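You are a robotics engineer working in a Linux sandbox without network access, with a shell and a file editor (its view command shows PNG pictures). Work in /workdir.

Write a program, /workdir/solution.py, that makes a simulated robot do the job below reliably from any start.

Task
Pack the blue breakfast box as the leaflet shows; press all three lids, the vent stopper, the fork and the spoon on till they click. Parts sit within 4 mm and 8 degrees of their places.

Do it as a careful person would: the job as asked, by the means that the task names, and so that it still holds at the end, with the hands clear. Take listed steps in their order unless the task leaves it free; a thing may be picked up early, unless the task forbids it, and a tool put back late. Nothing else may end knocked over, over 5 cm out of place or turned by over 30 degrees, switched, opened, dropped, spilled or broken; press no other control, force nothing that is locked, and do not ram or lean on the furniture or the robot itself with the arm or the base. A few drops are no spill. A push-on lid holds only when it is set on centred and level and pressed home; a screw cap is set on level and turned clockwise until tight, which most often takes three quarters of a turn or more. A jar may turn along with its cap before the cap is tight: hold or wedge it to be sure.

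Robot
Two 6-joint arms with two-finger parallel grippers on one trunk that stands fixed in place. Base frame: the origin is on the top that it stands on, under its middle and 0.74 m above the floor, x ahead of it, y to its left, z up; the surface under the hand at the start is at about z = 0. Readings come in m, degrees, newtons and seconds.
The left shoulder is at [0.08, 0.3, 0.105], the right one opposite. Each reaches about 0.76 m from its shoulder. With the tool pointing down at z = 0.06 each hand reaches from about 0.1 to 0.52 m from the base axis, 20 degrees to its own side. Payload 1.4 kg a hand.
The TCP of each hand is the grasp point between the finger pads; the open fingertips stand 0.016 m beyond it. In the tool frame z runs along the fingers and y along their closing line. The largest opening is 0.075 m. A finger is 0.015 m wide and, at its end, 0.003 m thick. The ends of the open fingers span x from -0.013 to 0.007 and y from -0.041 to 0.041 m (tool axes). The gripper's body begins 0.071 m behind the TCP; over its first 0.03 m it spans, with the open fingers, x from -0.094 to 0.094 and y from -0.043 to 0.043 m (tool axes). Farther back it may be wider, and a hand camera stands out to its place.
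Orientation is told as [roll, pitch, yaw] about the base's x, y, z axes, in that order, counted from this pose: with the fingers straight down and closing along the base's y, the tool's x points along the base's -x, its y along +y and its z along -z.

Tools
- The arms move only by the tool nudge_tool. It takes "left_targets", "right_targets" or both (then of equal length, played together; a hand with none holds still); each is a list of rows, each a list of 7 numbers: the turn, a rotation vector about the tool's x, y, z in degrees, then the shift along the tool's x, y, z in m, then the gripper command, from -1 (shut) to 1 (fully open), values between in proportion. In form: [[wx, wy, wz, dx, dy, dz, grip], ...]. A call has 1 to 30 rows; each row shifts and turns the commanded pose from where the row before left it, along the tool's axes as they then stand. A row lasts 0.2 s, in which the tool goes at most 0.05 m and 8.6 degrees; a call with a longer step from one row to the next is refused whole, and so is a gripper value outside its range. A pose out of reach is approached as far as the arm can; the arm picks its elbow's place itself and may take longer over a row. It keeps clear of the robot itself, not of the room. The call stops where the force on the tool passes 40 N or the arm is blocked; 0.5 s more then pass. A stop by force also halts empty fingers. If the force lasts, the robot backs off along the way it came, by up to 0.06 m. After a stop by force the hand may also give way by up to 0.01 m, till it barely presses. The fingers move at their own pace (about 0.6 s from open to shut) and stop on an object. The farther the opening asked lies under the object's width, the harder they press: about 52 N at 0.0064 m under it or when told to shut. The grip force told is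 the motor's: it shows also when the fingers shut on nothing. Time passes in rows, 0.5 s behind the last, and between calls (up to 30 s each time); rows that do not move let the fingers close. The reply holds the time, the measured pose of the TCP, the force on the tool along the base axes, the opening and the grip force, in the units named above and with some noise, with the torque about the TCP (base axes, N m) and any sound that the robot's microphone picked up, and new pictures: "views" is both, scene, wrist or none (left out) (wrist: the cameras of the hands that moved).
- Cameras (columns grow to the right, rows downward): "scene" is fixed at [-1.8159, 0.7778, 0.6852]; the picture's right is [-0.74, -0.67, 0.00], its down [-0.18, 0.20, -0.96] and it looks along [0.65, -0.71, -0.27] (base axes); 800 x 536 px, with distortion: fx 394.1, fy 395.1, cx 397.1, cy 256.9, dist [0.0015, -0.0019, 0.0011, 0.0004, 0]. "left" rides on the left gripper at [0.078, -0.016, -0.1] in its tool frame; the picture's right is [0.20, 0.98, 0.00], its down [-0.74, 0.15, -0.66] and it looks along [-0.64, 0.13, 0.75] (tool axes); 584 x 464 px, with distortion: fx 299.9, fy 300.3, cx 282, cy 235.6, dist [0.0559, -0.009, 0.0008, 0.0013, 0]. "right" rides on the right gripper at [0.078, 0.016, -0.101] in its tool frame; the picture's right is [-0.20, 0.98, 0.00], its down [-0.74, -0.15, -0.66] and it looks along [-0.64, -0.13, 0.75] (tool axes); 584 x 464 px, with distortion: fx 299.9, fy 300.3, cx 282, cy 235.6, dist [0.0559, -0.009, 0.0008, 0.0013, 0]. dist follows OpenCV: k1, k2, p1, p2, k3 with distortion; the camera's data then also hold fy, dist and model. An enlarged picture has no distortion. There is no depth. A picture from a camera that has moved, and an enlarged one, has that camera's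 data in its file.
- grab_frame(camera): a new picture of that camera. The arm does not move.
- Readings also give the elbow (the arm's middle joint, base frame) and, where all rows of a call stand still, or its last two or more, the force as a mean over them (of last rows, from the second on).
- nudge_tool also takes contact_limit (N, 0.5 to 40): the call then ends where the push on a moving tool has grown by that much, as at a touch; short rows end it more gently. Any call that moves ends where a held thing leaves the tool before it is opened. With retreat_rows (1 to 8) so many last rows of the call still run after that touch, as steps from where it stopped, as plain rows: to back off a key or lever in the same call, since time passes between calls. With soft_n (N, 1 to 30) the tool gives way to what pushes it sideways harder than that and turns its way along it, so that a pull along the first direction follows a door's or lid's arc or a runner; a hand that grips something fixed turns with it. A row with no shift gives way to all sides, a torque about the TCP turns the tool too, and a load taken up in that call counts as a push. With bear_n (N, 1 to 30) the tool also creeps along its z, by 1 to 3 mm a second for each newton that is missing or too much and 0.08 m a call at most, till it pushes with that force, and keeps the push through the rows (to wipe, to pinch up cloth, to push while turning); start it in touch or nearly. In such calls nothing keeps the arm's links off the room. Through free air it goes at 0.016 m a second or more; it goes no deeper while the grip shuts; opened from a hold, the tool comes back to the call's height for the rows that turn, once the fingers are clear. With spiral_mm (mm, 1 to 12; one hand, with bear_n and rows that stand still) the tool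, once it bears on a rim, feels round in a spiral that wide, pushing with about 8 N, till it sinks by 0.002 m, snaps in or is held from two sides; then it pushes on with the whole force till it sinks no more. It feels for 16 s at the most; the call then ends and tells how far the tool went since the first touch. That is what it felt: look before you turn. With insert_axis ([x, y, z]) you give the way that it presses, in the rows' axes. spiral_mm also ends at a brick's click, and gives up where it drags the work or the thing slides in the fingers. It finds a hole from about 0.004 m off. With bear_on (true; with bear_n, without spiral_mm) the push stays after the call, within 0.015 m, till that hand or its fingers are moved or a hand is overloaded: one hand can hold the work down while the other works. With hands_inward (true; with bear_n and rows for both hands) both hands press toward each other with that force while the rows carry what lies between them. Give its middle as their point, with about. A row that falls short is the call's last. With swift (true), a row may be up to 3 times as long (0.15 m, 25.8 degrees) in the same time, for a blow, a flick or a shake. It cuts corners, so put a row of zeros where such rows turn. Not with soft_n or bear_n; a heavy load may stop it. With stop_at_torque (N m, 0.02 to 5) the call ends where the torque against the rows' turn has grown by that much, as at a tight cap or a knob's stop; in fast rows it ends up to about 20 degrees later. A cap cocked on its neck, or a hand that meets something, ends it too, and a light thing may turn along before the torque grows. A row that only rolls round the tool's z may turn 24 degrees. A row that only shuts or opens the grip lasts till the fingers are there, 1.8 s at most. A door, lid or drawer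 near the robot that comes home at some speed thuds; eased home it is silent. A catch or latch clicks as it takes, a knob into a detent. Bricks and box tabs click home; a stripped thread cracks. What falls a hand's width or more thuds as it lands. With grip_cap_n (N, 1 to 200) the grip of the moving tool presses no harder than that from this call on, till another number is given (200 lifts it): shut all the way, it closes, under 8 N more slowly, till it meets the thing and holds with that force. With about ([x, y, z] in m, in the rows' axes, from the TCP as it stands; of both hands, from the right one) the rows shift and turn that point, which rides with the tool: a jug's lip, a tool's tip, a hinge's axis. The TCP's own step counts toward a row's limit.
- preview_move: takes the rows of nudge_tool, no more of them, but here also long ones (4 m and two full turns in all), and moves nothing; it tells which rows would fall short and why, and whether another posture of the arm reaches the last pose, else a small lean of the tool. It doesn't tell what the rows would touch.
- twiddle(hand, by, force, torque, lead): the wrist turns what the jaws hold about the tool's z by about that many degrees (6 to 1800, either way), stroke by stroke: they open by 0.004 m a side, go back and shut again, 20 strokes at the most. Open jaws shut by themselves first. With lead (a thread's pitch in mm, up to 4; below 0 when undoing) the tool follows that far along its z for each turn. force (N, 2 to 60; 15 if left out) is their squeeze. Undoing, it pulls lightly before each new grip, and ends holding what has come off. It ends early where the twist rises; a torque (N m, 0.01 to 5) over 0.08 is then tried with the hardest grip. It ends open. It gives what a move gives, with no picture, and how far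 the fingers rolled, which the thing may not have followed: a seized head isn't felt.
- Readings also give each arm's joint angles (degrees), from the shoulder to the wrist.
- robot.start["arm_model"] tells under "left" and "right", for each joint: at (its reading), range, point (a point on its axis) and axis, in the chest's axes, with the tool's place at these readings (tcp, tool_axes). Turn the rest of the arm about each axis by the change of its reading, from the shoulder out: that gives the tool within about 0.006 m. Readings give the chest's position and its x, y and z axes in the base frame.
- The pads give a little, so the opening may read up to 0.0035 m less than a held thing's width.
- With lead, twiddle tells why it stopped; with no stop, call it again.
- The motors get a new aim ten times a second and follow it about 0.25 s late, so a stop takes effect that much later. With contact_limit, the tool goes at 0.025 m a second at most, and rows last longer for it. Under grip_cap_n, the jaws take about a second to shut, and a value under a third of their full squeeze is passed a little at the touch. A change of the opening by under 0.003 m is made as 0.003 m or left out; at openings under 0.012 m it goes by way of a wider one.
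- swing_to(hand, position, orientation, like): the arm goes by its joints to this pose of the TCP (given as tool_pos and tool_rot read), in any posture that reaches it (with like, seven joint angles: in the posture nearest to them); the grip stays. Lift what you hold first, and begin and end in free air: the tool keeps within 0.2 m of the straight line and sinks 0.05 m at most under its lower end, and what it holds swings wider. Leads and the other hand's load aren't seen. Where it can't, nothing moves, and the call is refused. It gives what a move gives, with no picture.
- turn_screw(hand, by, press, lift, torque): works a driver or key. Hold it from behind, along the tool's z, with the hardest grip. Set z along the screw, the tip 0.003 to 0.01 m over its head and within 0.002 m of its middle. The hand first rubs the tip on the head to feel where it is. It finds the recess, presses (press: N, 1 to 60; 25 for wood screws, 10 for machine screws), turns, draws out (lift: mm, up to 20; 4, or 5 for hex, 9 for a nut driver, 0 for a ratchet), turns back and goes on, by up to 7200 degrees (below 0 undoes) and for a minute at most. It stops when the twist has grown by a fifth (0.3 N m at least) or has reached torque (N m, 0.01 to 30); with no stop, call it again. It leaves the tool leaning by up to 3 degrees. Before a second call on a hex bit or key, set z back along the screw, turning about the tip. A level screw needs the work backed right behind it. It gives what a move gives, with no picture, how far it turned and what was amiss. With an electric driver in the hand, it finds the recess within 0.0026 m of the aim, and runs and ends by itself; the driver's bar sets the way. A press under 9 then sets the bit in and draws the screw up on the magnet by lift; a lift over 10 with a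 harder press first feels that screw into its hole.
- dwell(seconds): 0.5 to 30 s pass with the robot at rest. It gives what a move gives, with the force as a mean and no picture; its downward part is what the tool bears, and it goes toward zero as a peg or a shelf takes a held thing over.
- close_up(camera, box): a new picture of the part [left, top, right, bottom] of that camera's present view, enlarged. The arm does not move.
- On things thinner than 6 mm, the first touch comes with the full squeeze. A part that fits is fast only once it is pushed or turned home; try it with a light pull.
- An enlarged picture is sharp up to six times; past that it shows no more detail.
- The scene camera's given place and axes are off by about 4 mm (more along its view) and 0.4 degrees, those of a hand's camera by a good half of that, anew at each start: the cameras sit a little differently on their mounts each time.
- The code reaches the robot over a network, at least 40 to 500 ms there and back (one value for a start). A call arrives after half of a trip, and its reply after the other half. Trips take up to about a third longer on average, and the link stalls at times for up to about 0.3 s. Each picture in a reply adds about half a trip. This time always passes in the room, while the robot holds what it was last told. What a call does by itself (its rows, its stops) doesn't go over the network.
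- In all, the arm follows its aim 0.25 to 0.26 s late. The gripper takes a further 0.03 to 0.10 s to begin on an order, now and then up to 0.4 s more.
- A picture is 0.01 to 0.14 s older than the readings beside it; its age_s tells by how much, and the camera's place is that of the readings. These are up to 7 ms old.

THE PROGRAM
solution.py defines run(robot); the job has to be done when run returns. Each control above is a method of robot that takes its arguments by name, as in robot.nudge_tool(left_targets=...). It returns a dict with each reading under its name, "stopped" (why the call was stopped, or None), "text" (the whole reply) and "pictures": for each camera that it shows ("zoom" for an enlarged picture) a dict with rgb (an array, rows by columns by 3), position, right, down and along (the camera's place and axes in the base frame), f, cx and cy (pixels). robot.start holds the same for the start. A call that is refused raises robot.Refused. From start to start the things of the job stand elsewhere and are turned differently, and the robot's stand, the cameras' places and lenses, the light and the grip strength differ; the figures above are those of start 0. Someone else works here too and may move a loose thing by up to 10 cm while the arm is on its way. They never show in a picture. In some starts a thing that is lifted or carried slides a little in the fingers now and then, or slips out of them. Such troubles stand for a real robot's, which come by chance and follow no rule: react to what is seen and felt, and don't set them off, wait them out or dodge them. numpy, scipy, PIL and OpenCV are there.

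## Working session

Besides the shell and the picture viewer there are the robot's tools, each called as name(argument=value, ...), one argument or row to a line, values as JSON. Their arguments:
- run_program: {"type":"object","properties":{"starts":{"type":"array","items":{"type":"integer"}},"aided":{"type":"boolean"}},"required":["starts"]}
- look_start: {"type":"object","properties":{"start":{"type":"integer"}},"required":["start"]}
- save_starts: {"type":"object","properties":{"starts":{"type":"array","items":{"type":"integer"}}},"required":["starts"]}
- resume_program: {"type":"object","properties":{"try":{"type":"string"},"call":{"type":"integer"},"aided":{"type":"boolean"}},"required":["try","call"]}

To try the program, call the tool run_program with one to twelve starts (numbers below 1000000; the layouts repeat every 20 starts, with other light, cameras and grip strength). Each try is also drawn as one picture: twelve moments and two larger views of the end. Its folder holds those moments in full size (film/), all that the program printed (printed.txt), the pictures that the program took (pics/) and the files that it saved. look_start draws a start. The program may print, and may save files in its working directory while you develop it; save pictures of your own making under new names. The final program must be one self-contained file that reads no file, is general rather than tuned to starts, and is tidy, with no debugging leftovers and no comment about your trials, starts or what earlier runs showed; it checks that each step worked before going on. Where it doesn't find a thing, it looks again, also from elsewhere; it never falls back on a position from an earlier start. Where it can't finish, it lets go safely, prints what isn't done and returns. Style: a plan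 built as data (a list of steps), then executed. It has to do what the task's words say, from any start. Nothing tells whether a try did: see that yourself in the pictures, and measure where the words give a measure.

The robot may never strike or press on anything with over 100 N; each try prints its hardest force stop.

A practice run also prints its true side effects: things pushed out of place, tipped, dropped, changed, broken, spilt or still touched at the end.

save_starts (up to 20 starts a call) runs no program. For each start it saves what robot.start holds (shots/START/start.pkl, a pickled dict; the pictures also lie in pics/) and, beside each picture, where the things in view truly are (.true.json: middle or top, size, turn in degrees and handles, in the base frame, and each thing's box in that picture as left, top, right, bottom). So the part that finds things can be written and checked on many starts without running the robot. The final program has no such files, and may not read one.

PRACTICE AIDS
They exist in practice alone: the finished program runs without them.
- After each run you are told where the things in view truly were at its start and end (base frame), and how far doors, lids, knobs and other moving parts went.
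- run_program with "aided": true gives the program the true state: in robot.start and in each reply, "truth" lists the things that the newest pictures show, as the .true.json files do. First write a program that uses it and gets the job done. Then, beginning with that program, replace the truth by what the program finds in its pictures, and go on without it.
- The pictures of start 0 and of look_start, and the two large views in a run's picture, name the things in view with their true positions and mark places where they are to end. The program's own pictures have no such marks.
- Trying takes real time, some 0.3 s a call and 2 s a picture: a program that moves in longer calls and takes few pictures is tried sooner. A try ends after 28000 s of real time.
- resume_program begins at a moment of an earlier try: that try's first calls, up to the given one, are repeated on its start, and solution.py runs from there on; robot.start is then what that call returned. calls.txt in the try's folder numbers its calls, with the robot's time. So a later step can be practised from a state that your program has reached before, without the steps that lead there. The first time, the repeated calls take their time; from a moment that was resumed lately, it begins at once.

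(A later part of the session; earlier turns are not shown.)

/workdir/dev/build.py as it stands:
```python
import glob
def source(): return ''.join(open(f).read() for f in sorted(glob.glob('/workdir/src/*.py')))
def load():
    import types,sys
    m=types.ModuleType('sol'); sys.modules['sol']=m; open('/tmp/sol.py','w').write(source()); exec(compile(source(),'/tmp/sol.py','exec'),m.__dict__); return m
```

```bash
cd /workdir; cat src/i_holds.py; cat src/d_parts.py; cat src/d_tint.py
```

```text
# ---------------------------------------------------------- choosing a hold

PITCHES = np.radians([0, -10, 10, -20, 20, -30, 30, -40, 40, -45, 45, -50, 50])
ROUND = np.arange(24) * 15 * DEG
HOVER, PLAY = 60 * MM, 3 * MM
RELAY = 1.5
OUTLINE = np.vstack([PALM.skin(40 * MM), BRACKET.corners[:8]])


@dataclass
class Carry:
    """How an arm takes a part somewhere: the part's pose before, the tool's pose on the part, and the part's pose after."""
    cost: float
    arm: Arm
    start: np.ndarray
    hold: np.ndarray
    width: float
    seat: np.ndarray
    relay: bool


@cache
def holds(kind, tipped):
    """The poses of the tool on a part, with the width and the cost of each."""
    found = []
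    for rest, grips in list(zip(kind.rests, kind.grips.values()))[:None if tipped else 1]:
        for (rank, (tip, line, width)), flip, pitch, roll in product(enumerate(grips), (0, HALF), PITCHES, np.radians(kind.rolls)):
            low_corner = shift(np.clip(pitch / (20 * DEG), -1, 1) * 4 * MM, 0, -16 * MM)
            tips = shift(*np.array(tip) * MM) @ shift(z=-abs(np.sin(roll)) * width * MM / 2) @ spin(2, line * DEG + flip)
            found.append((inverse(rest) @ tips @ DOWN @ spin(0, roll) @ spin(1, pitch) @ low_corner,
                          (width + 25 * abs(roll)) * MM, 0.1 * (rank > 0) + abs(roll) / (4 * DEG)))
    return [np.array(column) for column in zip(*found)]


def alike(kind, T):
    """The poses that are as good as T."""
    return T @ spin(2, np.arange(0, WHOLE - 0.01, kind.period) if kind.period else ROUND)


def berth(arm, tools):
    """How far the palm is from the nearer shoulder, and from the pole."""
    palm = (inverse(arm.model.foot) @ tools)[..., :3, :] @ [-0.023, 0, -0.068, 1]
    aside = norm(np.abs(palm[..., :2]) - np.abs(arm.model.chain.base[:2]))
    return np.hypot(aside, (palm[..., 2] - 0.075).clip(0)), norm(palm[..., :2])


def reach_cost(arm, tools, rise):
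    """The cost of coming down on each tool pose from rise above; inf where the joints can't."""
    cost = np.full(tools.shape[:-2], np.inf)
    steep = (tools[..., 2, 2] < -0.57) & (np.abs(tools[..., 2, 1]) < 0.45)
    tools = tools[steep]
    low, high, hover = (arm.margin(arm.model.joints(shift(z=z) @ tools)) for z in (0, rise, HOVER))
    margin, (shoulder, pole) = np.minimum(low, high), berth(arm, tools)
    awkward = ((np.arccos(np.clip(-tools[:, 2, 2], -1, 1)) / (25 * DEG)) ** 2 + 0.6 * ramp(tools[:, 2, 0], 0, -0.5)
               + 2 * ramp(margin, 12 * DEG, 0) ** 2 + (hover < 3 * DEG)
               + 3 * ramp(shoulder, 0.18, 0.135) ** 2 + 2 * ramp(pole, 0.16, 0.13))
    cost[steep] = np.where((margin > 3 * DEG) & (shoulder > 0.12), awkward, np.inf)
    return cost


def strain(arm, tools, openings, rise, shapes):
    """The cost of reaching each tool pose, and of the little room that the hand has there."""
    flat, openings = tools.reshape(-1, 4, 4), np.broadcast_to(openings, tools.shape[:-2]).ravel()
    _, first, back = np.unique(flat.reshape(-1, 16).round(4) + 0.0, axis=0, return_index=True, return_inverse=True)
    cost = reach_cost(arm, flat[first], rise)
    able = np.flatnonzero(np.isfinite(cost))
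    for some in np.array_split(able, len(able) // 40 + 1) if len(able) else ():
        room = gaps(arm.skin(arm.model.joints(flat[first[some]]), openings[first[some]]), shapes, 8 * MM)
        cost[some] += np.where(room > 0, 3 * ramp(room, 4 * MM, 0) ** 2 + 0.4 * ramp(room, 8 * MM, 4 * MM), np.inf)
    return cost[back].reshape(tools.shape[:-2])


@dataclass
class Site:
    """A place of a part, given by its alike poses, and the cost of each hold there: by arm, pose and hold."""
    ways: np.ndarray
    costs: np.ndarray

    @property
    def least(self):
        return self.costs.min(1)


class Planner:
    """Finds the best next carry of a part: to one of its goals, or else to a spot on the way there.

    A spot serves to change the arm or the hold, or to stand up a part that lies on its side.
    """

    def __init__(self, world, arms, thing, goals, rise):
        self.world, self.arms, self.thing = world, arms, thing
        self.tipped = thing.kind.rest_of(thing.pose) > 0
        self.holds, self.widths, self.ranks = holds(thing.kind, self.tipped)
        self.holder = next((arm for arm in arms if arm.held), None)
        if self.holder:
            self.holds = np.vstack([self.holds, [inverse(self.holder.in_hand)]])
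            self.widths, self.ranks = np.r_[self.widths, self.holder.gripped], np.r_[self.ranks, 0]
        self.start = self.in_hand() if self.holder else self.at_rest()
        self.goal = self.site(goals, (-0.75 if thing.kind.shut else 0.5) * MM, rise, world.shapes(thing))
        upward = (goals[:, None] @ self.holds)[..., 2, :3]
        self.goal.costs += np.where(upward[..., 0] < -0.55, np.inf, 3 * ramp(upward[..., 2], -0.82, -0.7))

    def site(self, ways, play, rise, shapes, extra=0.0):
        tools = ways[:, None] @ self.holds
        extra += self.ranks + 4 * (headroom(self.world.clutter * CLUTTER, apply(tools, OUTLINE)) < 0)
        return Site(ways, np.array([strain(arm, tools, self.widths + 2 * play, rise, shapes) + extra for arm in self.arms]))

    def in_hand(self):
        costs = np.full((len(self.arms), 1, len(self.holds)), np.inf)
        costs[self.arms.index(self.holder), 0, -1] = 0
        return Site(self.thing.pose[None], costs)

    def at_rest(self):
        thing, world = self.thing, self.world
        site = self.site(alike(thing.kind, thing.pose), *((MM, HOVER) if world.over_box(thing.middle, 0) else (PLAY, HOVER / 2)), world.shapes())
        jaws = np.array([(x, y, z) for x in (-5 * MM, 5 * MM) for y in np.linspace(-0.5, 0.5, 25) for z in (0, 15 * MM)])
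        jaws = apply(site.ways[:, None] @ self.holds, jaws * np.array([(1, width, 1) for width in self.widths])[:, None])
        caught = gaps(np.concatenate(jaws), world.screens(thing, thing.parent), 1 * MM, table=False) < 0
        site.costs[:, caught.reshape(jaws.shape[:2])] = np.inf
        return site

    def avoid(self, carry):
        """Makes picks like that of a failed carry cost more."""
        apart = inverse(carry.start @ carry.hold) @ self.start.ways[:, None] @ self.holds
        angles = np.arccos(np.clip((np.trace(apart, axis1=2, axis2=3) - 2) / 2, -1, 1))
        self.start.costs[self.arms.index(carry.arm)] += 2.5 * ramp(angles, 90 * DEG, 0) * (norm(apart[..., :3, 3]) < 0.05)

    def spread(self, first, spots):
        """The cost of getting to each spot, by way of others, from a site; both are given by the costs of their holds."""
        held = first
        for _ in range(1 + 2 * self.tipped):
            there = (spots + held).min((1, 2)) + RELAY
            held = np.minimum(first, (spots + there[:, None, None]).min(0))
        return there

    def detour(self, T):
        """The cost of how far a spot lies out of the way."""
        start, goal, spot = self.thing.pose[:2, 3], self.goal.ways[0, :2, 3], T[..., :2, 3]
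        return norm(spot - start) + norm(spot - goal) - norm(goal - start)

    def spots(self):
        """The most promising sites for setting the part down."""
        thing, kind, relief = self.thing, self.thing.kind, self.world.relief(self.thing)
        poses, rough = [], []
        for rest in range(len(kind.rests) if self.tipped and not kind.period else 1):
            free = self.world.spots(thing, kind.rests[rest])
            free = free[np.argsort(norm(free[:, :2, 3] - self.goal.ways[0, :2, 3]))[:600 + 1200 * self.tipped]]
            poses.append(free[np.random.default_rng(0).permutation(len(free))[:150]])
            tools = np.array([alike(kind, T)[::1 if kind.period else 2] for T in poses[-1]])[:, :, None] @ self.holds
            tools[tools[..., 2, 2] < 0] *= (headroom(relief, apply(tools[tools[..., 2, 2] < 0], OUTLINE)) > 2 * MM)[:, None, None]
            extra = self.ranks + self.detour(poses[-1])[:, None]
            rough.append(np.stack([reach_cost(arm, tools, HOVER).min(1) + extra for arm in self.arms], axis=1))
        through = sum(self.spread(end.least, np.vstack(rough)) for end in (self.start, self.goal))
        chosen = [some[i] for some, costs in zip(poses, np.split(through, np.cumsum([len(p) for p in poses])))
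                  for i in np.argsort(costs)[:6] if np.isfinite(costs[i])]
        return [self.site(alike(kind, T), PLAY, HOVER, self.world.shapes(thing), self.detour(T)) for T in chosen]

    def choose(self, allows, direct=True):
        """The best carry whose two ends the robot allows, if there is one."""
        ends, spots = [self.goal] * direct, None
        while True:
            handy = (self.start.least + self.goal.least).min() < self.start.least.min() + self.goal.least.min() + 2 * RELAY
            if spots is None and not (direct and handy) and not self.thing.parent and self.thing.kind.stable:
                spots = self.spots()
                ends += spots
            if not ends:
                return None
            onward = np.r_[[0] * direct, self.spread(self.goal.least, np.array([s.least for s in spots])) if spots else []]
            totals = np.array([self.start.least + end.least + cost for end, cost in zip(ends, onward)])
            if not np.isfinite(totals.min()):
                return None
            end, arm, hold = np.unravel_index(totals.argmin(), totals.shape)
            poses = []
            for site in (self.start, ends[end]):
                way = site.costs[arm, :, hold].argmin()
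                tool = site.ways[way] @ self.holds[hold]
                if not (site is self.start and self.holder or allows(self.arms[arm], tool)):
                    site.costs[arm][np.abs(site.ways[:, None] @ self.holds - tool).max((2, 3)) < 0.1] = np.inf
                    break
                poses.append(site.ways[way])
            else:
                return Carry(totals.min(), self.arms[arm], poses[0], self.holds[hold], self.widths[hold], poses[1], ends[end] is not self.goal)


def slab(length, width, radius, low, high, steps=4):
    return prism(ring(length, width, radius, 0, steps=steps), low, high)


def plate(length):
    """A divider's plate, with its chamfered corners."""
    side = ((length / 2 - 2, 0), (length / 2, 2), (length / 2, 43.6), (length / 2 - 2, 45.6))
    return np.array([(x, sign * y, z) for x in (-1.5, 1.5) for sign in (1, -1) for y, z in side])


@cache
def sandwich(width):
    return Shape([np.vstack([slab(96.8, width, 5, 1.5, 29.5, 2), slab(93.8, width - 3, 4, 0, 31, 2)])], smooth=True)


def mirrored(*solids):
    """The solids and their mirror images in y."""
    return [np.array(solid, float) * [1, side, 1] for solid in solids for side in (1, -1)]


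def cuts(*levels):
    """A finger's solids from its (z, back, thickness) levels."""
    faces = [block((back, 7), (0, thickness), [z]) for z, back, thickness in levels]
    return [np.vstack(pair) for pair in zip(faces, faces[1:])]


FINGER = cuts((16, -6, 3), (-15, -33, 8.5), (-38, -54, 20), (-44, -76, 24), (-60, -98, 36), (-85, -98, 45))
FINGERS = [Shape([solid * [1, side, 1] for solid in FINGER]) for side in (1, -1)]
PALM = Shape([block((-92, 10), (-60, 60), (-100, -65))], spacing=8)
BRACKET = Shape([block((-75, 98), (-43, 43), (-125, -85)), block((-80, -5), (-38, 38), (-205, -125))], spacing=10)
LINK = Shape([lathe((80, 0), (80, 130), steps=8)], spacing=50)
TIP = np.vstack([block((-5.6, 5.55), (37.5, 40.25), [14.75]), block((-27.6, 5.8), (37.6, 44.5), [-10.25])])
FINGERTIPS = Shape(mirrored(TIP), spacing=1.0, keep=lambda a, b: max(a[2], b[2]) > 0)


def hand_shapes(tool, opening):
    return [(FINGERS[0], tool @ shift(y=opening / 2)), (FINGERS[1], tool @ shift(y=-opening / 2)), (PALM, tool)]


BOX = Shape([block((-93, 93), (-59, 59), (0, 4)), block((93.2, 95.6), (-56, 56), (0, 56)),
             block((-95.6, -93.2), (-56, 56), (0, 56)), block((89.5, 94), (-5.5, 5.5), (0, 52)),
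             *mirrored(block((-90, 90), (59.2, 61.6), (0, 56)), block((14.5, 25.5), (55.5, 60), (0, 52)),
                       *(prism([(88 * s, 59.2), (90 * s, 61.6), (95.6 * s, 56), (93.2 * s, 54)], 0, 56) for s in (1, -1)))],
            outline=[slab(191.2, 123.2, 8, 14, 56)], loops=[ring(186.4, 118.4, 5.6, 56)], spacing=4,
            keep=lambda a, b: max(a[2], b[2]) > 50)
LONG_DIVIDER = Shape([plate(116), *mirrored(block((0, 5.5), (2, 5), (0, 45)))], outline=[plate(116)])
SHORT_DIVIDER = Shape([plate(70)])
POT = Shape([lathe((38.2, 0), (42.1, 2), (42.3, 35.8))], loops=[oval(38, 38, 35.8)])
POT_LID = Shape([lathe((48.3, 0), (48.3, 9.5), (47.8, 10.1), (46.8, 10.3))], loops=[oval(43.5, 43.5, 0)])
SANDWICH = sandwich(43.3)
FORK_PRINT = np.array([(-68.5, -3.3), (19, -3.3), (35.2, -12.2), (42, -12.2), (42, 12.2), (35.2, 12.2), (19, 3.3), (-68.5, 3.3)])
LID_PLATE = slab(199.1, 131.3, 8.5, 0, 11.1)
BOX_LID = Shape([LID_PLATE, bar((-30, 30), (-6, 6), (10, 31), 1),
                 *mirrored(*(block((x - 3, x + 3), (33.7, 52.3), (11, 22)) for x in (-57, 12)))], outline=[LID_PLATE],
                loops=[oval(48.8, 29.6, 11.1, 43.9, 43), np.c_[FORK_PRINT - [0, 43], [11.1] * 8], oval(8.8, 8.8, 11.1, 74, steps=12)])
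STOPPER = Shape([lathe((18.4, 5), (18.4, 15), (17.2, 16.4), (14.4, 17)), lathe((8, 0), (8, 5), steps=12)], spacing=1.5)
STEM = bar((-68.5, 20), (-6, 6), (0, 9), 0.8)
FORK = Shape([STEM, prism(np.vstack(mirrored([(19, 5, 0), (35.5, 12.2, 0), (68.5, 11, 0)])), 2.5, 6.5)],
             smooth=True, spacing=2.5, keep=lambda a, b: min(a[0], b[0]) < 60)
SPOON = Shape([STEM, np.vstack([oval(48.5, 30, 8.5, 44), oval(48.5, 30, 7, 44), oval(29, 18, 2, 44)])], smooth=True, spacing=2.5)
BOARD = Shape([slab(300, 300, 15, 0, 10)], spacing=8, smooth=True)
LEAFLET = Shape([np.vstack([block((-96.5, 96.5), (-210, 210), [0]), block((44, 50), (-210, 210), [265])])], spacing=10)
HOLDER = Shape([block((-9, 9), (-5, 5), (0, 16))])
RAIL = Shape([block((-3, 3), (-32, 32), (-8, 0))])
POLE = Shape([lathe((120, 0), (120, 90), steps=12), lathe((90, 0), (90, 600), steps=12)], spacing=20)
FOOT = Shape([block((-45, 45), (-105, 105), (0, 22)), block((-45, 45), (-45, 45), (0, 120))], spacing=10)


UPRIGHT, ON_SIDE, ON_BACK, OVER = (0, 0, 0), (0, 90, 0), (0, -90, 0), (180, 0, 0)


@dataclass(eq=False)
class Kind:
    """What things of one kind have in common; lengths in mm and angles in degrees.

    period: the turn after which it is the same, in rad (0 if round).
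    floor, level: the usual height of its underside, and the height over that at which it is looked for.
    grips: for each way that it can lie: where the fingertips go, the turn of their closing line from y, and the width there.
    squeeze: the grip's most force in N.
    shut: for a soft thing, the opening that the fingers are shut to.
    lean: how far it may lean.
    reach: how far from a first guess its edges are looked for.
    marks: pairs of points that differ in lightness unless it is half a turn off.
    stands: the fixtures that it rests in at first.
    rolls: how far the closing line may slope.
    sure: the match below which it is looked at more closely.
    """
    shape: Shape
    period: float
    floor: float
    level: float
    grips: dict = field(default_factory=lambda: {UPRIGHT: []})
    squeeze: float = 200
    shut: float = 0
    lean: float = 0.3
    reach: float = 12
    marks: tuple = ()
    stands: tuple = ()
    rolls: tuple = (0,)
    sure: float = 0.5

    @cached_property
    def rests(self):
        """Its poses on a floor, upright first."""
        rests = [turn(np.radians(side)) @ shift(z=-self.shape.middle[2]) for side in self.grips]
        return [shift(z=-apply(T, self.shape.corners)[:, 2].min()) @ T for T in rests]

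    @property
    def stable(self):
        """Whether it stands on its own."""
        return np.ptp(self.shape.corners, axis=0)[:2].min() > 10 * MM

    def period_at(self, rest):
        return self.period if abs(rest[2, 2]) > 0.5 else WHOLE

    def rest_of(self, T):
        """The number of the rest that is nearest to a pose."""
        ups = np.array([rest[2, :3] for rest in self.rests])
        return int((ups @ T[2, :3] if self.period else -np.abs(np.arccos(ups[:, 2]) - lean_of(T))).argmax())


def round_grips(width, upright, lying, over, along=0):
    """Grips across a round thing, from the height of the fingertips for each way that it lies."""
    return {UPRIGHT: [((0, 0, upright), 0, width)], ON_SIDE: [((along, 0, lying), 0, width)], OVER: [((0, 0, over), 0, width)]}


def streak(start, end, aside):
    """Points along a line, each paired with one beside it."""
    line = np.linspace(start, end, 8)
    return np.stack([line, line + aside], axis=1) * MM


HALF, WHOLE = np.pi, 2 * np.pi
SLOTS = [streak((91, 0, 25), (91, 0, 50), (0, aside, 0)) for aside in (14, -14)] + [
    streak((20, y, 25), (20, y, 50), (aside, 0, 0)) for y in (-57, 57) for aside in (14, -14)]
RIBS = [streak((3.5, y, 45), (5, y, 45), (0, 4 * y, 0)) for y in (-3.5, 3.5)]
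PRINTS = [streak((30, 43, 11), (58, 43, 11), (0, -21, 0)), streak((72, 0, 11), (76, 0, 11), (0, 12, 0))]
CUTLERY_GRIPS = {UPRIGHT: [((-20, 0, z), 0, 12) for z in (0, 3)]}
RAILS = [(RAIL, shift(x * MM)) for x in (-55, 15)]
KINDS = {
    'leaflet': Kind(LEAFLET, HALF, 0, 0, reach=25),
    'board': Kind(BOARD, HALF / 2, 0, 10),
    'box': Kind(BOX, WHOLE, 0, 40, marks=SLOTS),
    'long divider': Kind(LONG_DIVIDER, WHOLE, 10, 45, {UPRIGHT: [((0, y, 31), 90, 3) for y in (-22, 22)]}, reach=3, marks=RIBS,
                         stands=[(HOLDER, shift(y=y * MM)) for y in (-35, 35)], sure=1),
    'short divider': Kind(SHORT_DIVIDER, HALF, 10, 45, {UPRIGHT: [((0, y, 31), 90, 3) for y in (0, -10, 10)]}, reach=3,
                          stands=[(HOLDER, shift(y=y * MM)) for y in (-21, 21)], sure=1),
    'pot': Kind(POT, 0, 5, 20, round_grips(41, 23, 16, 20), 10, lean=8, sure=0.85),
    'pot lid': Kind(POT_LID, 0, 5, 7, round_grips(48, 3.5, 19, 3.5), lean=8, sure=0.8),
    'sandwich': Kind(SANDWICH, HALF, 5, 25, {UPRIGHT: [((x, 0, 21), 0, 43) for x in (0, -10, 10)]}, 2, 38, lean=8,
                     rolls=(0, -8, 8, -16, 16)),
    'box lid': Kind(BOX_LID, WHOLE, 8, 10, {UPRIGHT: [((0, 0, 15), 0, 12)]}, lean=4, marks=PRINTS),
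    'stopper': Kind(STOPPER, 0, 2, 12, round_grips(18, 8, 4.5, 4, 2.5), lean=8, reach=8, sure=1),
    'fork': Kind(FORK, WHOLE, 18, 5, CUTLERY_GRIPS, lean=1, stands=RAILS),
    'spoon': Kind(SPOON, WHOLE, 18, 5, CUTLERY_GRIPS, lean=1, stands=RAILS),
}


# ------------------------------------------------------------------- colours

GREYS = ('dark', 'grey', 'pale', 'white')


def is_wood(rgb):
    red, green, blue = np.moveaxis(rgb.astype(np.float32) + 1, -1, 0)
    return (red > 1.2 * blue) & (red < 2.6 * blue) & (green > 0.55 * red) & (green < 0.92 * red) & (red > 50)


def likeness(rgb, wood, colour):
    """How much each pixel looks like the colour, judged against the wood in the same camera."""
    r, g, b = np.moveaxis(np.log((cv2.GaussianBlur(rgb, (0, 0), 0.7) + np.float32(4)) / np.float32(wood + 4)), -1, 0)
    red, yellow, light = r - g, g - b, g
    warm, hue = red + yellow, yellow - red
    grey = ramp(warm, -0.12, -0.25) * ramp(warm, -1.05, -0.9)
    orange = ramp(red - 0.35 * yellow, 0.08, 0.15) * ramp(red, 0.08, 0.18)
    return {
        'wood': lambda: is_wood(rgb),
        'dark': lambda: ramp(light, -0.2, -0.8),
        'grey': lambda: grey * ramp(hue, 0.45, 0.3),
        'pale': lambda: grey * ramp(light - np.minimum(warm + 0.5, 0) * 2, -0.55, -0.2),
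        'white': lambda: grey * ramp(light, -0.1, 0.2),
        'ridge': lambda: grey * ramp(light - cv2.morphologyEx(light, cv2.MORPH_OPEN, np.ones((11, 11))), 0.05, 0.3),
        'warm': lambda: ramp(warm, -0.3, -0.1) * ramp(light, -1.6, -1.2),
        'blue': lambda: ramp(warm, -0.55, -0.8),
        'green': lambda: ramp(hue, 0.3, 0.55) * ramp(red, -0.08, -0.18),
        'red': lambda: ramp(hue, -0.3, -0.55),
        'orange': lambda: orange * ramp(hue, -0.38, -0.22),
        'toast': lambda: ramp(hue, 0.04, 0.09) * ramp(yellow, -0.06, 0) * ramp(red, -0.28, -0.18) * (1 - orange),
    }[colour]()
```

```bash
cd /workdir; ./nl runs/065_start124 | cut -c1-220 | tail -40
```

```text
== runs/065_start124awk: fatal: cannot open file `/workdir/runs/runs/065_start124/log.txt' for reading: No such file or directory
```

```bash
cd /workdir; cat nl lg sm; ./nl 065_start124 | cut -c1-220 | tail -40
```

```text
#!/bin/bash
# nl run... : the main notes of runs
for r in "$@"; do echo "== $r"; /workdir/lg $r 0 99999 ${W:-150} | grep -E "${P:-STEP|carry|setback|orient|slid|found|find|pressed|seated|Error|allows}" ; done
#!/bin/bash
# lg run from to [width] : log lines whose call number lies in the range
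awk -v a=${2:-0} -v b=${3:-99999} '{s=$1; gsub(/[#.]/,"",s); split(s,n,"/"); if (s !~ /^[0-9]/ || (n[1]+0>=a && n[1]+0<=b)) print}' /workdir/runs/$1/log.txt | sed -E 's/  +/ /g; s/\[ /[/g; s/-0\.0/0/g; s/\.0\b//g; s/([0-9])\. /\1 /g; s/([0-9])\.\]/\1]/g' | cut -c1-${4:-200}
#!/bin/bash
# sm run... : setbacks, and the worst true offset at the last check of each part
for r in "$@"; do r=$(basename $r); echo "== $r $(cat /workdir/runs/$r/printed.txt)"; P="setback|found|Error|relay|pressed False|Stopped" W=100 /workdir/nl $r | tail -n +2 | sed -E "s/carry //; s/setback //; s/'//g; s/\/[0-9]+ / /" | tr '\n' ';'; echo
/workdir/py - <<PY
import re,numpy as np
S={'long divider':(22.1,0),'short divider':(57.5,0),'red pot':(58,-30.5),'green pot':(58,30.5),'red pot lid':(58,-30.5),'green pot lid':(58,30.5),'first sandwich':(-37.5,-27),'second sandwich':(-37.5,27),'stopper':(74,0),'fork':(0,-43),'spoon':(0,43)}
out={}
for l in open('/workdir/runs/$r/log.txt'):
    if ' STEP ' in l: s=l.split(' STEP ')[1].strip()
    m=re.search(r'seated.*true\((\S+) (\S+)',l)
    if m: out.setdefault(s,[]).append('%.1f'%np.hypot(float(m[1])-S[s][0],float(m[2])-S[s][1]))
print('  ',' '.join(''.join(w[0] for w in k.split())+':'+'>'.join(v) for k,v in out.items()))
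PY
done
#305/62 allows left [36.1 148.5 21 ] left hand would fall short: row 7, 8 (row 7: the arm would meet the robot's body; short by 0.019 m and 0 degrees;
#306/62 allows left [34.6 148.9 21 ] left hand would fall short: row 7, 8 (row 7: the arm would meet the robot's body; short by 0.022 m and 0 degrees;
#307/62 allows left [36.8 149.4 21.3] left hand would fall short: row 8 (row 8: the arm would meet the robot's body; short by 0.027 m and 0 degrees; n
#308/62 allows left [36 148.1 21 ] left hand would fall short: row 7, 8 (row 7: the arm would meet the robot's body; short by 0.019 m and 0 degrees; n
#309/62 allows left [34.5 148.3 21 ] left hand would fall short: row 7, 8 (row 7: the arm would meet the robot's body; short by 0.018 m and 0 degrees;
#310/62 allows right [36.1 148.7 21 ] right hand would fall short: row 8 (row 8: the arm would meet the robot's body; short by 0.033 m and 0 degrees; 
#311/62 allows left [30.9 149.7 20.8] left hand would fall short: row 7, 8 (row 7: the arm would meet the robot's body; short by 0.021 m and 0 degrees
#312/62 allows right [39.7 147.3 20.8] right hand would fall short: row 8 (row 8: the arm would meet the robot's body; short by 0.026 m and 0 degrees;
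#313/62 allows left [36.1 148.7 21 ] left hand would fall short: row 7, 8 (row 7: the arm would meet the robot's body; short by 0.018 m and 0 degrees;
#314/62 allows left [31.4 150.8 20.8] left hand would fall short: row 7, 8 (row 7: the arm would meet the robot's body; short by 0.024 m and 0 degrees
#315/62 allows left [37 148.1 21.3] left hand would fall short: row 7, 8 (row 7: the arm would meet the robot's body; short by 0.016 m and 0 degrees; 
#316/62 allows left [33.6 148.5 21.3] left hand would fall short: row 7, 8 (row 7: the arm would meet the robot's body; short by 0.019 m and 0 degrees
#317/62 allows left [33.7 149 21.3] left hand would fall short: row 7, 8 (row 7: the arm would meet the robot's body; short by 0.021 m and 0 degrees; 
#318/62 allows left [37 148.5 21.3] left hand would fall short: row 7, 8 (row 7: the arm would meet the robot's body; short by 0.011 m and 0 degrees; 
#319/62 allows left [39.9 148.5 20.8] left hand would fall short: row 7, 8 (row 7: the arm would meet the robot's body; short by 0.022 m and 0 degrees
#320/62 allows left [33.7 148.1 21.3] left hand would fall short: row 7, 8 (row 7: the arm would meet the robot's body; short by 0.016 m and 0 degrees
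#321/62 allows left [36.8 147.7 21.3] left hand would fall short: row 7, 8 (row 7: the arm would meet the robot's body; short by 0.016 m and 0 degrees
#322/62 allows right [39.9 148.5 20.8] right hand would fall short: row 7, 8 (row 7: the arm would meet the robot's body; short by 0.011 m and 0 degre
#323/62 allows left [39.7 149.7 20.8] left hand would fall short: row 7, 8 (row 7: the arm would meet the robot's body; short by 0.012 m and 0 degrees
#324/62 allows left [39.7 147.3 20.8] left hand would fall short: row 7, 8 (row 7: the arm would meet the robot's body; short by 0.01 m and 0 degrees;
#325/62 allows left [39.3 150.8 20.8] left hand would fall short: row 8 (row 8: the arm would meet the robot's body; short by 0.031 m and 0 degrees; n
#326/62 allows left [30.8 148.5 20.8] left hand would fall short: row 5, 6, 7, 8 (row 5: the arm would meet the robot's body; short by 0.082 m and 35 
#327/62 allows left [39.7 147.3 20.8] left hand would fall short: row 7, 8 (row 7: the arm would meet the robot's body; short by 0.021 m and 0 degrees
#328/62 allows left [30.9 147.4 20.8] left hand would fall short: row 5, 6, 7, 8 (row 5: the arm would meet the robot's body; short by 0.069 m and 28 
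#329/62 allows left [37 149 21.3] left hand would fall short: row 7, 8 (row 7: the arm would meet the robot's body; short by 0.026 m and 0 degrees; no
#330/62 allows left [35.9 148 21 ] left hand would fall short: row 7, 8 (row 7: the arm would meet the robot's body; short by 0.018 m and 0 degrees; n
#331/62 allows left [39.2 146.3 20.8] left hand would fall short: row 7, 8 (row 7: the arm would meet the robot's body; short by 0.014 m and 0 degrees
#332/62 allows left [30.9 149.7 20.8] left hand would fall short: row 7, 8 (row 7: the arm would meet the robot's body; short by 0.018 m and 0 degrees
#333/62 allows left [39.9 148.5 20.8] left hand would fall short: row 7, 8 (row 7: the arm would meet the robot's body; short by 0.01 m and 0 degrees;
#334/62 allows right [42.3 146.6 19.8] right hand would fall short: row 8 (row 8: the arm would meet the robot's body; short by 0.03 m and 0 degrees; 
#335/62 allows left [32.1 151.8 20.8] left hand would fall short: row 7, 8 (row 7: the arm would meet the robot's body; short by 0.026 m and 0 degrees
#336/62 allows right [42.3 146.6 19.8] right hand would fall short: row 5, 8 (row 5: the arm would meet the robot's body; short by 0.005 m and 1 degre
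#337/62 allows right [41.6 144.9 19.8] right hand would fall short: row 5, 6 (row 5: the arm would meet the robot's body; short by 0.016 m and 4 degre
#338/62 allows right [42.5 148.5 19.8] right hand would fall short: row 8 (row 8: the arm would meet the robot's body; short by 0.025 m and 0 degrees;
#339/62 allows left [29.1 152.2 19.8] left hand would fall short: row 7, 8 (row 7: the arm would meet the robot's body; short by 0.021 m and 0 degrees
#340/62 allows left [42.5 148.5 19.8] left hand would fall short: row 7, 8 (row 7: the arm would meet the robot's body; short by 0.016 m and 0 degrees
#341/62 allows left [42.3 150.4 19.8] left hand would fall short: row 7, 8 (row 7: the arm would meet the robot's body; short by 0.009 m and 0 degrees
#342/62 allows left [41.6 152.1 19.8] left hand would fall short: row 8 (row 8: the arm would meet the robot's body; short by 0.036 m and 0 degrees; n
#343/62 allows left [30.2 153.7 19.8] left hand would fall short: row 7, 8 (row 7: the arm would meet the robot's body; short by 0.026 m and 0 degrees
#343/62 carry red pot lid None
```

```bash
cd /workdir; ./lg 065_start124 185 290 210 | grep -v "allows.*would fall" | head -70; grep -c allows runs/065_start124/log.txt; grep "allows" runs/065_start124/log.txt | grep -v "would fall" | cut -c1-150
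```

```text
 .193 l n18 [168.2 530.7 218.2] F [-0 -0 -0] w75 g0 
#200/58 allows left [35.8 146.9 19.6] None
#200/58 carry red pot lid ('left', 5.6, '', 10, 10)
 .202 l n33 [35.1 167.7 79.5] F [-1 -2 2] w75 g0 
#203/59 sight red pot lid [0 0 0.1 0.3 -1 0.4] m0.93 s236
 .204 l n6 grip=200 [37.3 164.3 35.7] F [-1 -1 2] w51 g0 
#205/60 sight red pot lid [0 0 0 0.7 -0.6 0.3] m0.91 s219
 .206 l n2 cont=15 [36.7 164.1 31 ] F [1 0 1] w51 g0 
 .207 l n3 cont=15 [36.7 164.1 31 ] F [0 -0 0] w51 g0 {'left hand out of reach, approached as far as the arm can': "row 1 (row 1: the arm would meet the robot's body; short by 0.004 m and 0 degrees)"}
 .208 l n2 [35.6 163.6 41.7] F [1 -0 -1] w51 g0 
#208/60 down 22.1 [0.1 0.3 0.1 -6.2 -0.8 -21.4]
 .209 l n6 [35.9 162.6 102.3] F [0 2 -3] w51 g0 
#209/60 setback the fingers did not get round the red pot lid
 .232 l n33 [171.4 531.9 220.1] F [1 1 2] w51 g0 
#262/60 allows left [40.1 142.6 20.1] None
#263/60 allows left [153.2 117.2 19.4] None
#263/60 carry red pot lid ('left', 7.9, 'relay', 30, 30)
 .264 l n26 [31.7 155.6 89.1] F [0 2 -1] w75 g0 
#265/61 sight red pot lid [0 0 0 -1.1 3.6 0.5] m0.96 s301
 .266 l n6 grip=200 [31 157.5 76.3] F [-1 0 0] w61 g0 {'left hand out of reach, approached as far as the arm can': "row 3 (row 3: the arm would meet the robot's body; short by 0.008 m and 0 degrees)"}
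#267/62 sight red pot lid [0 0 0 0.2 0.1 0.2] m0.94 s300
 .268 l n8 cont=15 [31.4 157.6 74.8] F [-1 1 1] w61 g0 {'left hand out of reach, approached as far as the arm can': "row 1 (row 1: the arm would meet the robot's body; short by 0.004 m and 0 degrees)"}
 .269 l n2 [32.2 156.8 110.3] F [-0 -1 -0] w61 g0 
#269/62 down 81.6 [0.1 0 -0.1 39.9 -1.5 -71.1]
 .270 l n1 [31.8 157 114.8] F [-0 0 0] w61 g0 
#270/62 setback the fingers did not get round the red pot lid
 .288 l n26 [167.4 532.3 218.7] F [0 -2 -1] w61 g0 
158
#200/58 allows left [ 35.8 146.9  19.6] None
#262/60 allows left [ 40.1 142.6  20.1] None
#263/60 allows left [153.2 117.2  19.4] None
```

View /workdir/runs/065_start124/film.png

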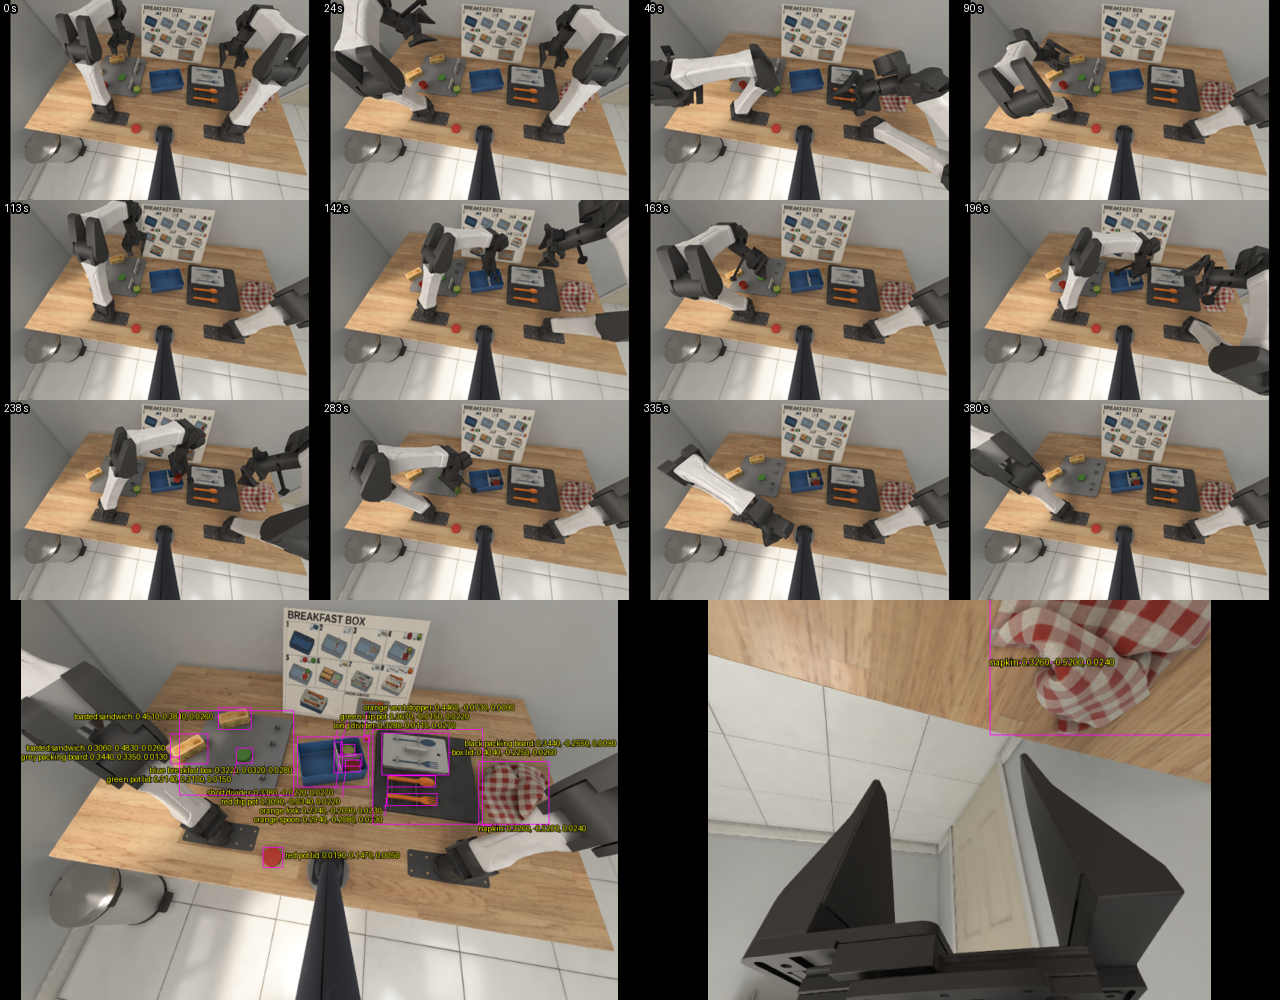

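```bash
cd /workdir; for r in $(ls -d runs/*_start{4,7,12,104,107,112,124,127,64,67,72,87} 2>/dev/null); do b=$(basename $r); [ -f $r/log.txt ] && echo "$b $(grep -c 'allows.*fall' $r/log.txt) | $(grep -E 'allows.*None|carry red pot lid' $r/log.txt | cut -c1-80 | tr -s ' ' | tr '\n' ';' | cut -c1-300)"; done; cat dev/wrap.py; cat dev/exp2.py | head -50; ls runs/065_start124/*.pkl
```

```text
016_start4 0 | #238/84 carry red pot lid left 1.65 False 0.000221;#246/86 carry red pot lid left 1.65 False 0.0847;#254/88 carry red pot lid left 2.17 False 0.174;#261/90 carry red pot lid left 2.65 False 0.313;#268/92 carry red pot lid left 3.65 False 0.393;#275/94 carry red pot lid left 3.66 False 0.468;#277/94 
018_start12 0 | #146/52 carry red pot lid left 3.08 False 0.000332;
018_start7 0 | #148/52 carry red pot lid left 3.53 False 0.00248;
041_start64 307 | #213/55 allows left [ 40.6 142.6 18.3] None;#214/55 allows left [108.3 117.6 18.3] None;#214/55 carry red pot lid ('left', 12.3, 'relay', 40, 40);#227/57 allows left [ 32.6 155.8 23.7] None;#227/57 carry red pot lid ('left', 4.7, '', 10, 10);#282/59 allows left [ 38.9 149.2 21.8] None;#283/59 allows
041_start67 3 | #156/52 allows left [ 56.7 116. 19.4] None;#156/52 carry red pot lid ('left', 4.2, '', 0, 0);#190/61 carry red pot lid ('right', 3.3, '', 0, 0);
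041_start72 4 | #119/43 allows left [217. 309.4 49.1] None;#151/52 allows left [ 14.4 132.9 19.5] None;#151/52 carry red pot lid ('left', 3.0, '', 0, 0);#167/59 allows left [77.9 91.9 19.5] None;#167/59 carry red pot lid ('left', 3.0, '', 0, 0);
057_start64 67 | #221/52 allows right [109. 112.1 18.3] None;#221/52 carry red pot lid ('right', 13.2, 'relay', 40, 40);#237/54 allows right [102. 114. 19.5] None;#237/54 carry red pot lid ('right', 1.3, '', 0, 0);
057_start87 2 | #162/54 allows left [ 56.5 115.9 19.5] None;#162/54 carry red pot lid ('left', 4.5, '', 0, 0);
065_start112 3 | #140/52 allows left [216.7 309.2 49.1] None;#172/61 allows left [ 14.5 132.8 19.5] None;#172/61 carry red pot lid ('left', 2.9, '', 0, 0);
065_start124 155 | #200/58 allows left [ 35.8 146.9 19.6] None;#200/58 carry red pot lid ('left', 5.6, '', 10, 10);#262/60 allows left [ 40.1 142.6 20.1] None;#263/60 allows left [153.2 117.2 19.4] None;#263/60 carry red pot lid ('left', 7.9, 'relay', 30, 30);#343/62 carry red pot lid None;
065_start127 2 | #171/60 allows left [ 57.3 116.1 19.8] None;#171/60 carry red pot lid ('left', 4.0, '', 10, 10);
"""Runs the built program with a log."""
import os; os.environ['OMP_NUM_THREADS']=os.environ['OPENBLAS_NUM_THREADS']='1'
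import sys,time,traceback,pickle,numpy as np,cv2
cv2.setNumThreads(1)
import build,rec
np.set_printoptions(precision=1,suppress=True,linewidth=200)
NAMES={'box':'breakfast box','first sandwich':'sandwich','second sandwich':'sandwich','red pot':'red dip pot','green pot':'green dip pot','stopper':'vent stopper'}
def consts(S):
    out={n:v for n,v in vars(S).items() if isinstance(v,S.Shape)}; out.update({'K'+n:k for n,k in S.KINDS.items()}); return out
def dump(S,packer,robot,name):
    ids={id(v):n for n,v in consts(S).items()}; ids[id(robot)]='robot'
    class P(pickle.Pickler):
        def persistent_id(s,o):
            if isinstance(o,S.View): return 'none'
            if isinstance(o,tuple) and len(o)==2 and isinstance(o[1],np.ndarray) and o[1].size>1e5 and o[1].ndim==3: return 'none'
            if isinstance(o,dict) and 'pictures' in o: return 'reply'
            return ids.get(id(o))
    P(open(name,'wb')).dump(packer)
def undump(S,robot,name):
    c=consts(S); c.update(robot=robot,none=None,reply=robot.start)
    class U(pickle.Unpickler):
        def persistent_load(s,n): return c[n]
    out=U(open(name,'rb')).load()
    for a in out[0].arms:
        if a.__dict__.get('stances',0) is None: del a.__dict__['stances']
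    return out
def hook(S,robot,f,states=True):
    U=np.r_[[S.DEG]*3,[S.MM]*3]
    def fmt(w):
        if isinstance(w,S.Guess): return 'm%.2f s%.0f'%(w.match,w.seen*1000)
        if isinstance(w,np.ndarray) and w.shape==(6,): return '['+' '.join('%.1f'%x for x in w/U)+']'
        if isinstance(w,float): return '%.3g'%w
        if isinstance(w,tuple) and w and w[0]=='truth': return versus(*w[1:])
        return str(w)
    def true(thing,T):
        c=[t for t in robot.truth or [] if t['name'].endswith(NAMES.get(thing.name,thing.name))]
        return min(c,key=lambda t:S.norm(np.array(t['centre'])-T[:3,3])) if c else None
    def versus(thing,T,box):
        M=T@S.shift(*thing.kind.shape.middle); e=S.inverse(box.pose)@M; per=thing.kind.period
        out='est(%.1f %.1f %.1f %.1f)'%(*e[:3,3]*1000,S.wrap(S.yaw_of(e),per/1.999)/S.DEG if per else 0)
        a,b=true(thing,M),true(box,box.pose)
        if a and b:
            y=b['yaw']*S.DEG; y+=np.pi*(abs(S.wrap(y-S.yaw_of(box.pose)))>2)
            p=S.apply(S.inverse(S.shift(*b['centre'])@S.shift(z=-0.028)@S.spin(2,y)),np.array(a['centre']))[0]*1000
            out+=' true(%.1f %.1f %.1f %.0f t%.0f)'%(*p,S.wrap(a['yaw']-b['yaw'],90) if per else 0,a['tilt'])
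        return out
    def note(*w): print('#%d/%d'%(robot.n,robot.npic),*map(fmt,w),file=f,flush=True)
    S.note=note; send=S.Arm.send
    def logged(arm,rows,**o):
        r=send(arm,rows,**o); R=arm.reply; extra={k:v for k,v in R.items() if k not in('text','pictures','stopped','t','truth','stops so far') and not k.startswith(('left_','right_','chest','stopped in')) and 'joints allow' not in k and 'head pan' not in k}
        print('   .%d %s n%d'%(robot.n,arm.hand[0],len(rows)),' '.join('%s=%s'%(k[:4],v) for k,v in o.items() if k not in('touching','insert_axis')),np.array(arm.reading('tool_pos'))*1000,'F',np.array(arm.reading('ft_force')).round(),'w%.1f g%.0f'%(arm.reading('width')*1000,arm.reading('gripper_force')),(r or '').replace('stopped in ','').replace('the force on the tool ','')[:70],str(extra or '')[:300],file=f,flush=True)
        return r
    S.Arm.send=logged
    do=S.Packer.do
    def saved(packer,step):
        note('STEP',step.part)
        if states: dump(S,(packer,S.PLAN.index(step)),robot,'state_%d.pkl'%robot.n)
        return do(packer,step)
    S.Packer.do=saved
def run(robot):
    S=build.load(); open('source.py','w').write(build.source()); robot=rec.Rec(robot); f=open('log.txt','w'); hook(S,robot,f)
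    try:
        if robot.start['t']>1:
            def off(l):
                r=next(c[2] for c in rec.load('/workdir/runs/'+l[0])[1][:int(l[1])][::-1] if c[0]=='nudge_tool'); return sum(np.abs(np.subtract(r[k],robot.start[k])).sum() for k in ('left_tool_pos','right_tool_pos'))+abs(r['t']-robot.start['t'])*1e-3
            l=min((l.split() for l in open('/workdir/dev/resume.txt') if l.strip()),key=off); print(l,file=f)
            packer,i=undump(S,robot,'/workdir/runs/%s/state_%s.pkl'%(l[0],l[1]))
            if not hasattr(packer.world,'clutter'):
                W=packer.world; unknown=W.table*(1-W.bare)*(sum(S.footprint(*item) for item in W.shapes())==0); W.clutter=cv2.dilate(cv2.morphologyEx(unknown.astype(np.float32),cv2.MORPH_OPEN,np.ones((15,15))),np.ones((9,9)))
            S.PLAN[:]=S.PLAN[i:i+int(l[2])]; packer.survey=lambda:None
            S.Packer.__new__=staticmethod(lambda *a:packer); S.Packer.__init__=lambda *a:None; S.Packer.survey=lambda s:None; del packer.survey
        S.run(robot)
    except Exception: traceback.print_exc(file=f); f.flush(); print(traceback.format_exc()[-300:])
def mk(robot):
    hand='left' if robot.start['left_width']<0.07 else 'right'
    def go(w,dz=0,n=1,**k): return robot.nudge_tool(**{hand+'_targets':[[0,0,0,0,0,dz/1000/n,w/37.5-1]]*n},**k)
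    return hand,go,lambda r:'%.1f/%.1f'%(r[hand+'_width']*1000,r[hand+'_gripper_force'])
def depth(robot):
    hand,go,f=mk(robot)
    for dz in (-6,3,3,3,3,3):
        r=go(50,dz); out=[]
        for i in range(5):
            go(49+i%4*2.7); out.append(f(go(0,grip_cap_n=2)))
        print('z%.1f'%(r[hand+'_tool_pos'][2]*1000),*out); go(50)
def trial(robot,protos,n):
    hand,go,f=mk(robot)
    for steps in protos:
        res=[]
        for i in range(n):
            go(49+i%4*2.7); robot.dwell(seconds=1); out=[]
            for w,cap in steps:
                r=go(w,grip_cap_n=cap); out.append(r[hand+'_width']*1000)
                if out[-1]<39.3: break
            d=robot.dwell(seconds=3); out.append(d[hand+'_width']*1000)
            res.append('>'.join('%.1f'%w for j,w in enumerate(out) if j==0 or abs(w-out[j-1])>0.3)+'/%.1f'%d[hand+'_gripper_force'])
            if out[-1]<34.5: print(steps,*res); return
        print(steps,*res)
    go(49)
def full(robot,caps,n,ask=38,keep=2):
    hand,go,f=mk(robot); res=[]
    for i in range(n):
        go(49+i%4*2.7); robot.dwell(seconds=2); out=[]
        for cap in caps:
            r=go(ask,grip_cap_n=cap); out.append(r[hand+'_width']*1000)
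            if out[-1]<39.3: break
        go(ask,grip_cap_n=keep)
        d=robot.dwell(seconds=2); out.append(d[hand+'_width']*1000)
        res.append('>'.join('%.1f'%w for j,w in enumerate(out) if j==0 or abs(w-out[j-1])>0.3)+('@%g'%cap)*(cap>2)+'/%.1f'%d[hand+'_gripper_force'])
        if d[hand+'_gripper_force']+0.8*(out[-1]-40)<-0.2: break
    print(len(res),*res)
    go(49)
def pics(robot):
    import cv2,numpy as np
    hand,go,f=mk(robot); ims=[]
    def snap(r):
        im=robot.close_up(camera=hand,box=[190,60,450,300])['pictures']['zoom']['rgb'][...,::-1].copy(); im=cv2.resize(im,(490,452),interpolation=cv2.INTER_AREA)
        cv2.putText(im,f(r),(8,24),0,0.8,(0,255,255),2); ims.append(im)
    snap(go(50)); snap(go(38,grip_cap_n=2)); snap(go(38,grip_cap_n=4))
    cv2.imwrite('/workdir/v/%s.png'%hand,np.hstack(ims))
def vary(robot):
    import numpy as np
    hand,go,f=mk(robot)
    def mv(v): robot.nudge_tool(**{hand+'_targets':[[*v[:3],*(v[3:]/1000),0.45]]*1+[[0]*6+[0.45]]})
runs/065_start124/calls.pkl
runs/065_start124/state_105.pkl
runs/065_start124/state_135.pkl
runs/065_start124/state_165.pkl
runs/065_start124/state_34.pkl
runs/065_start124/state_71.pkl
```

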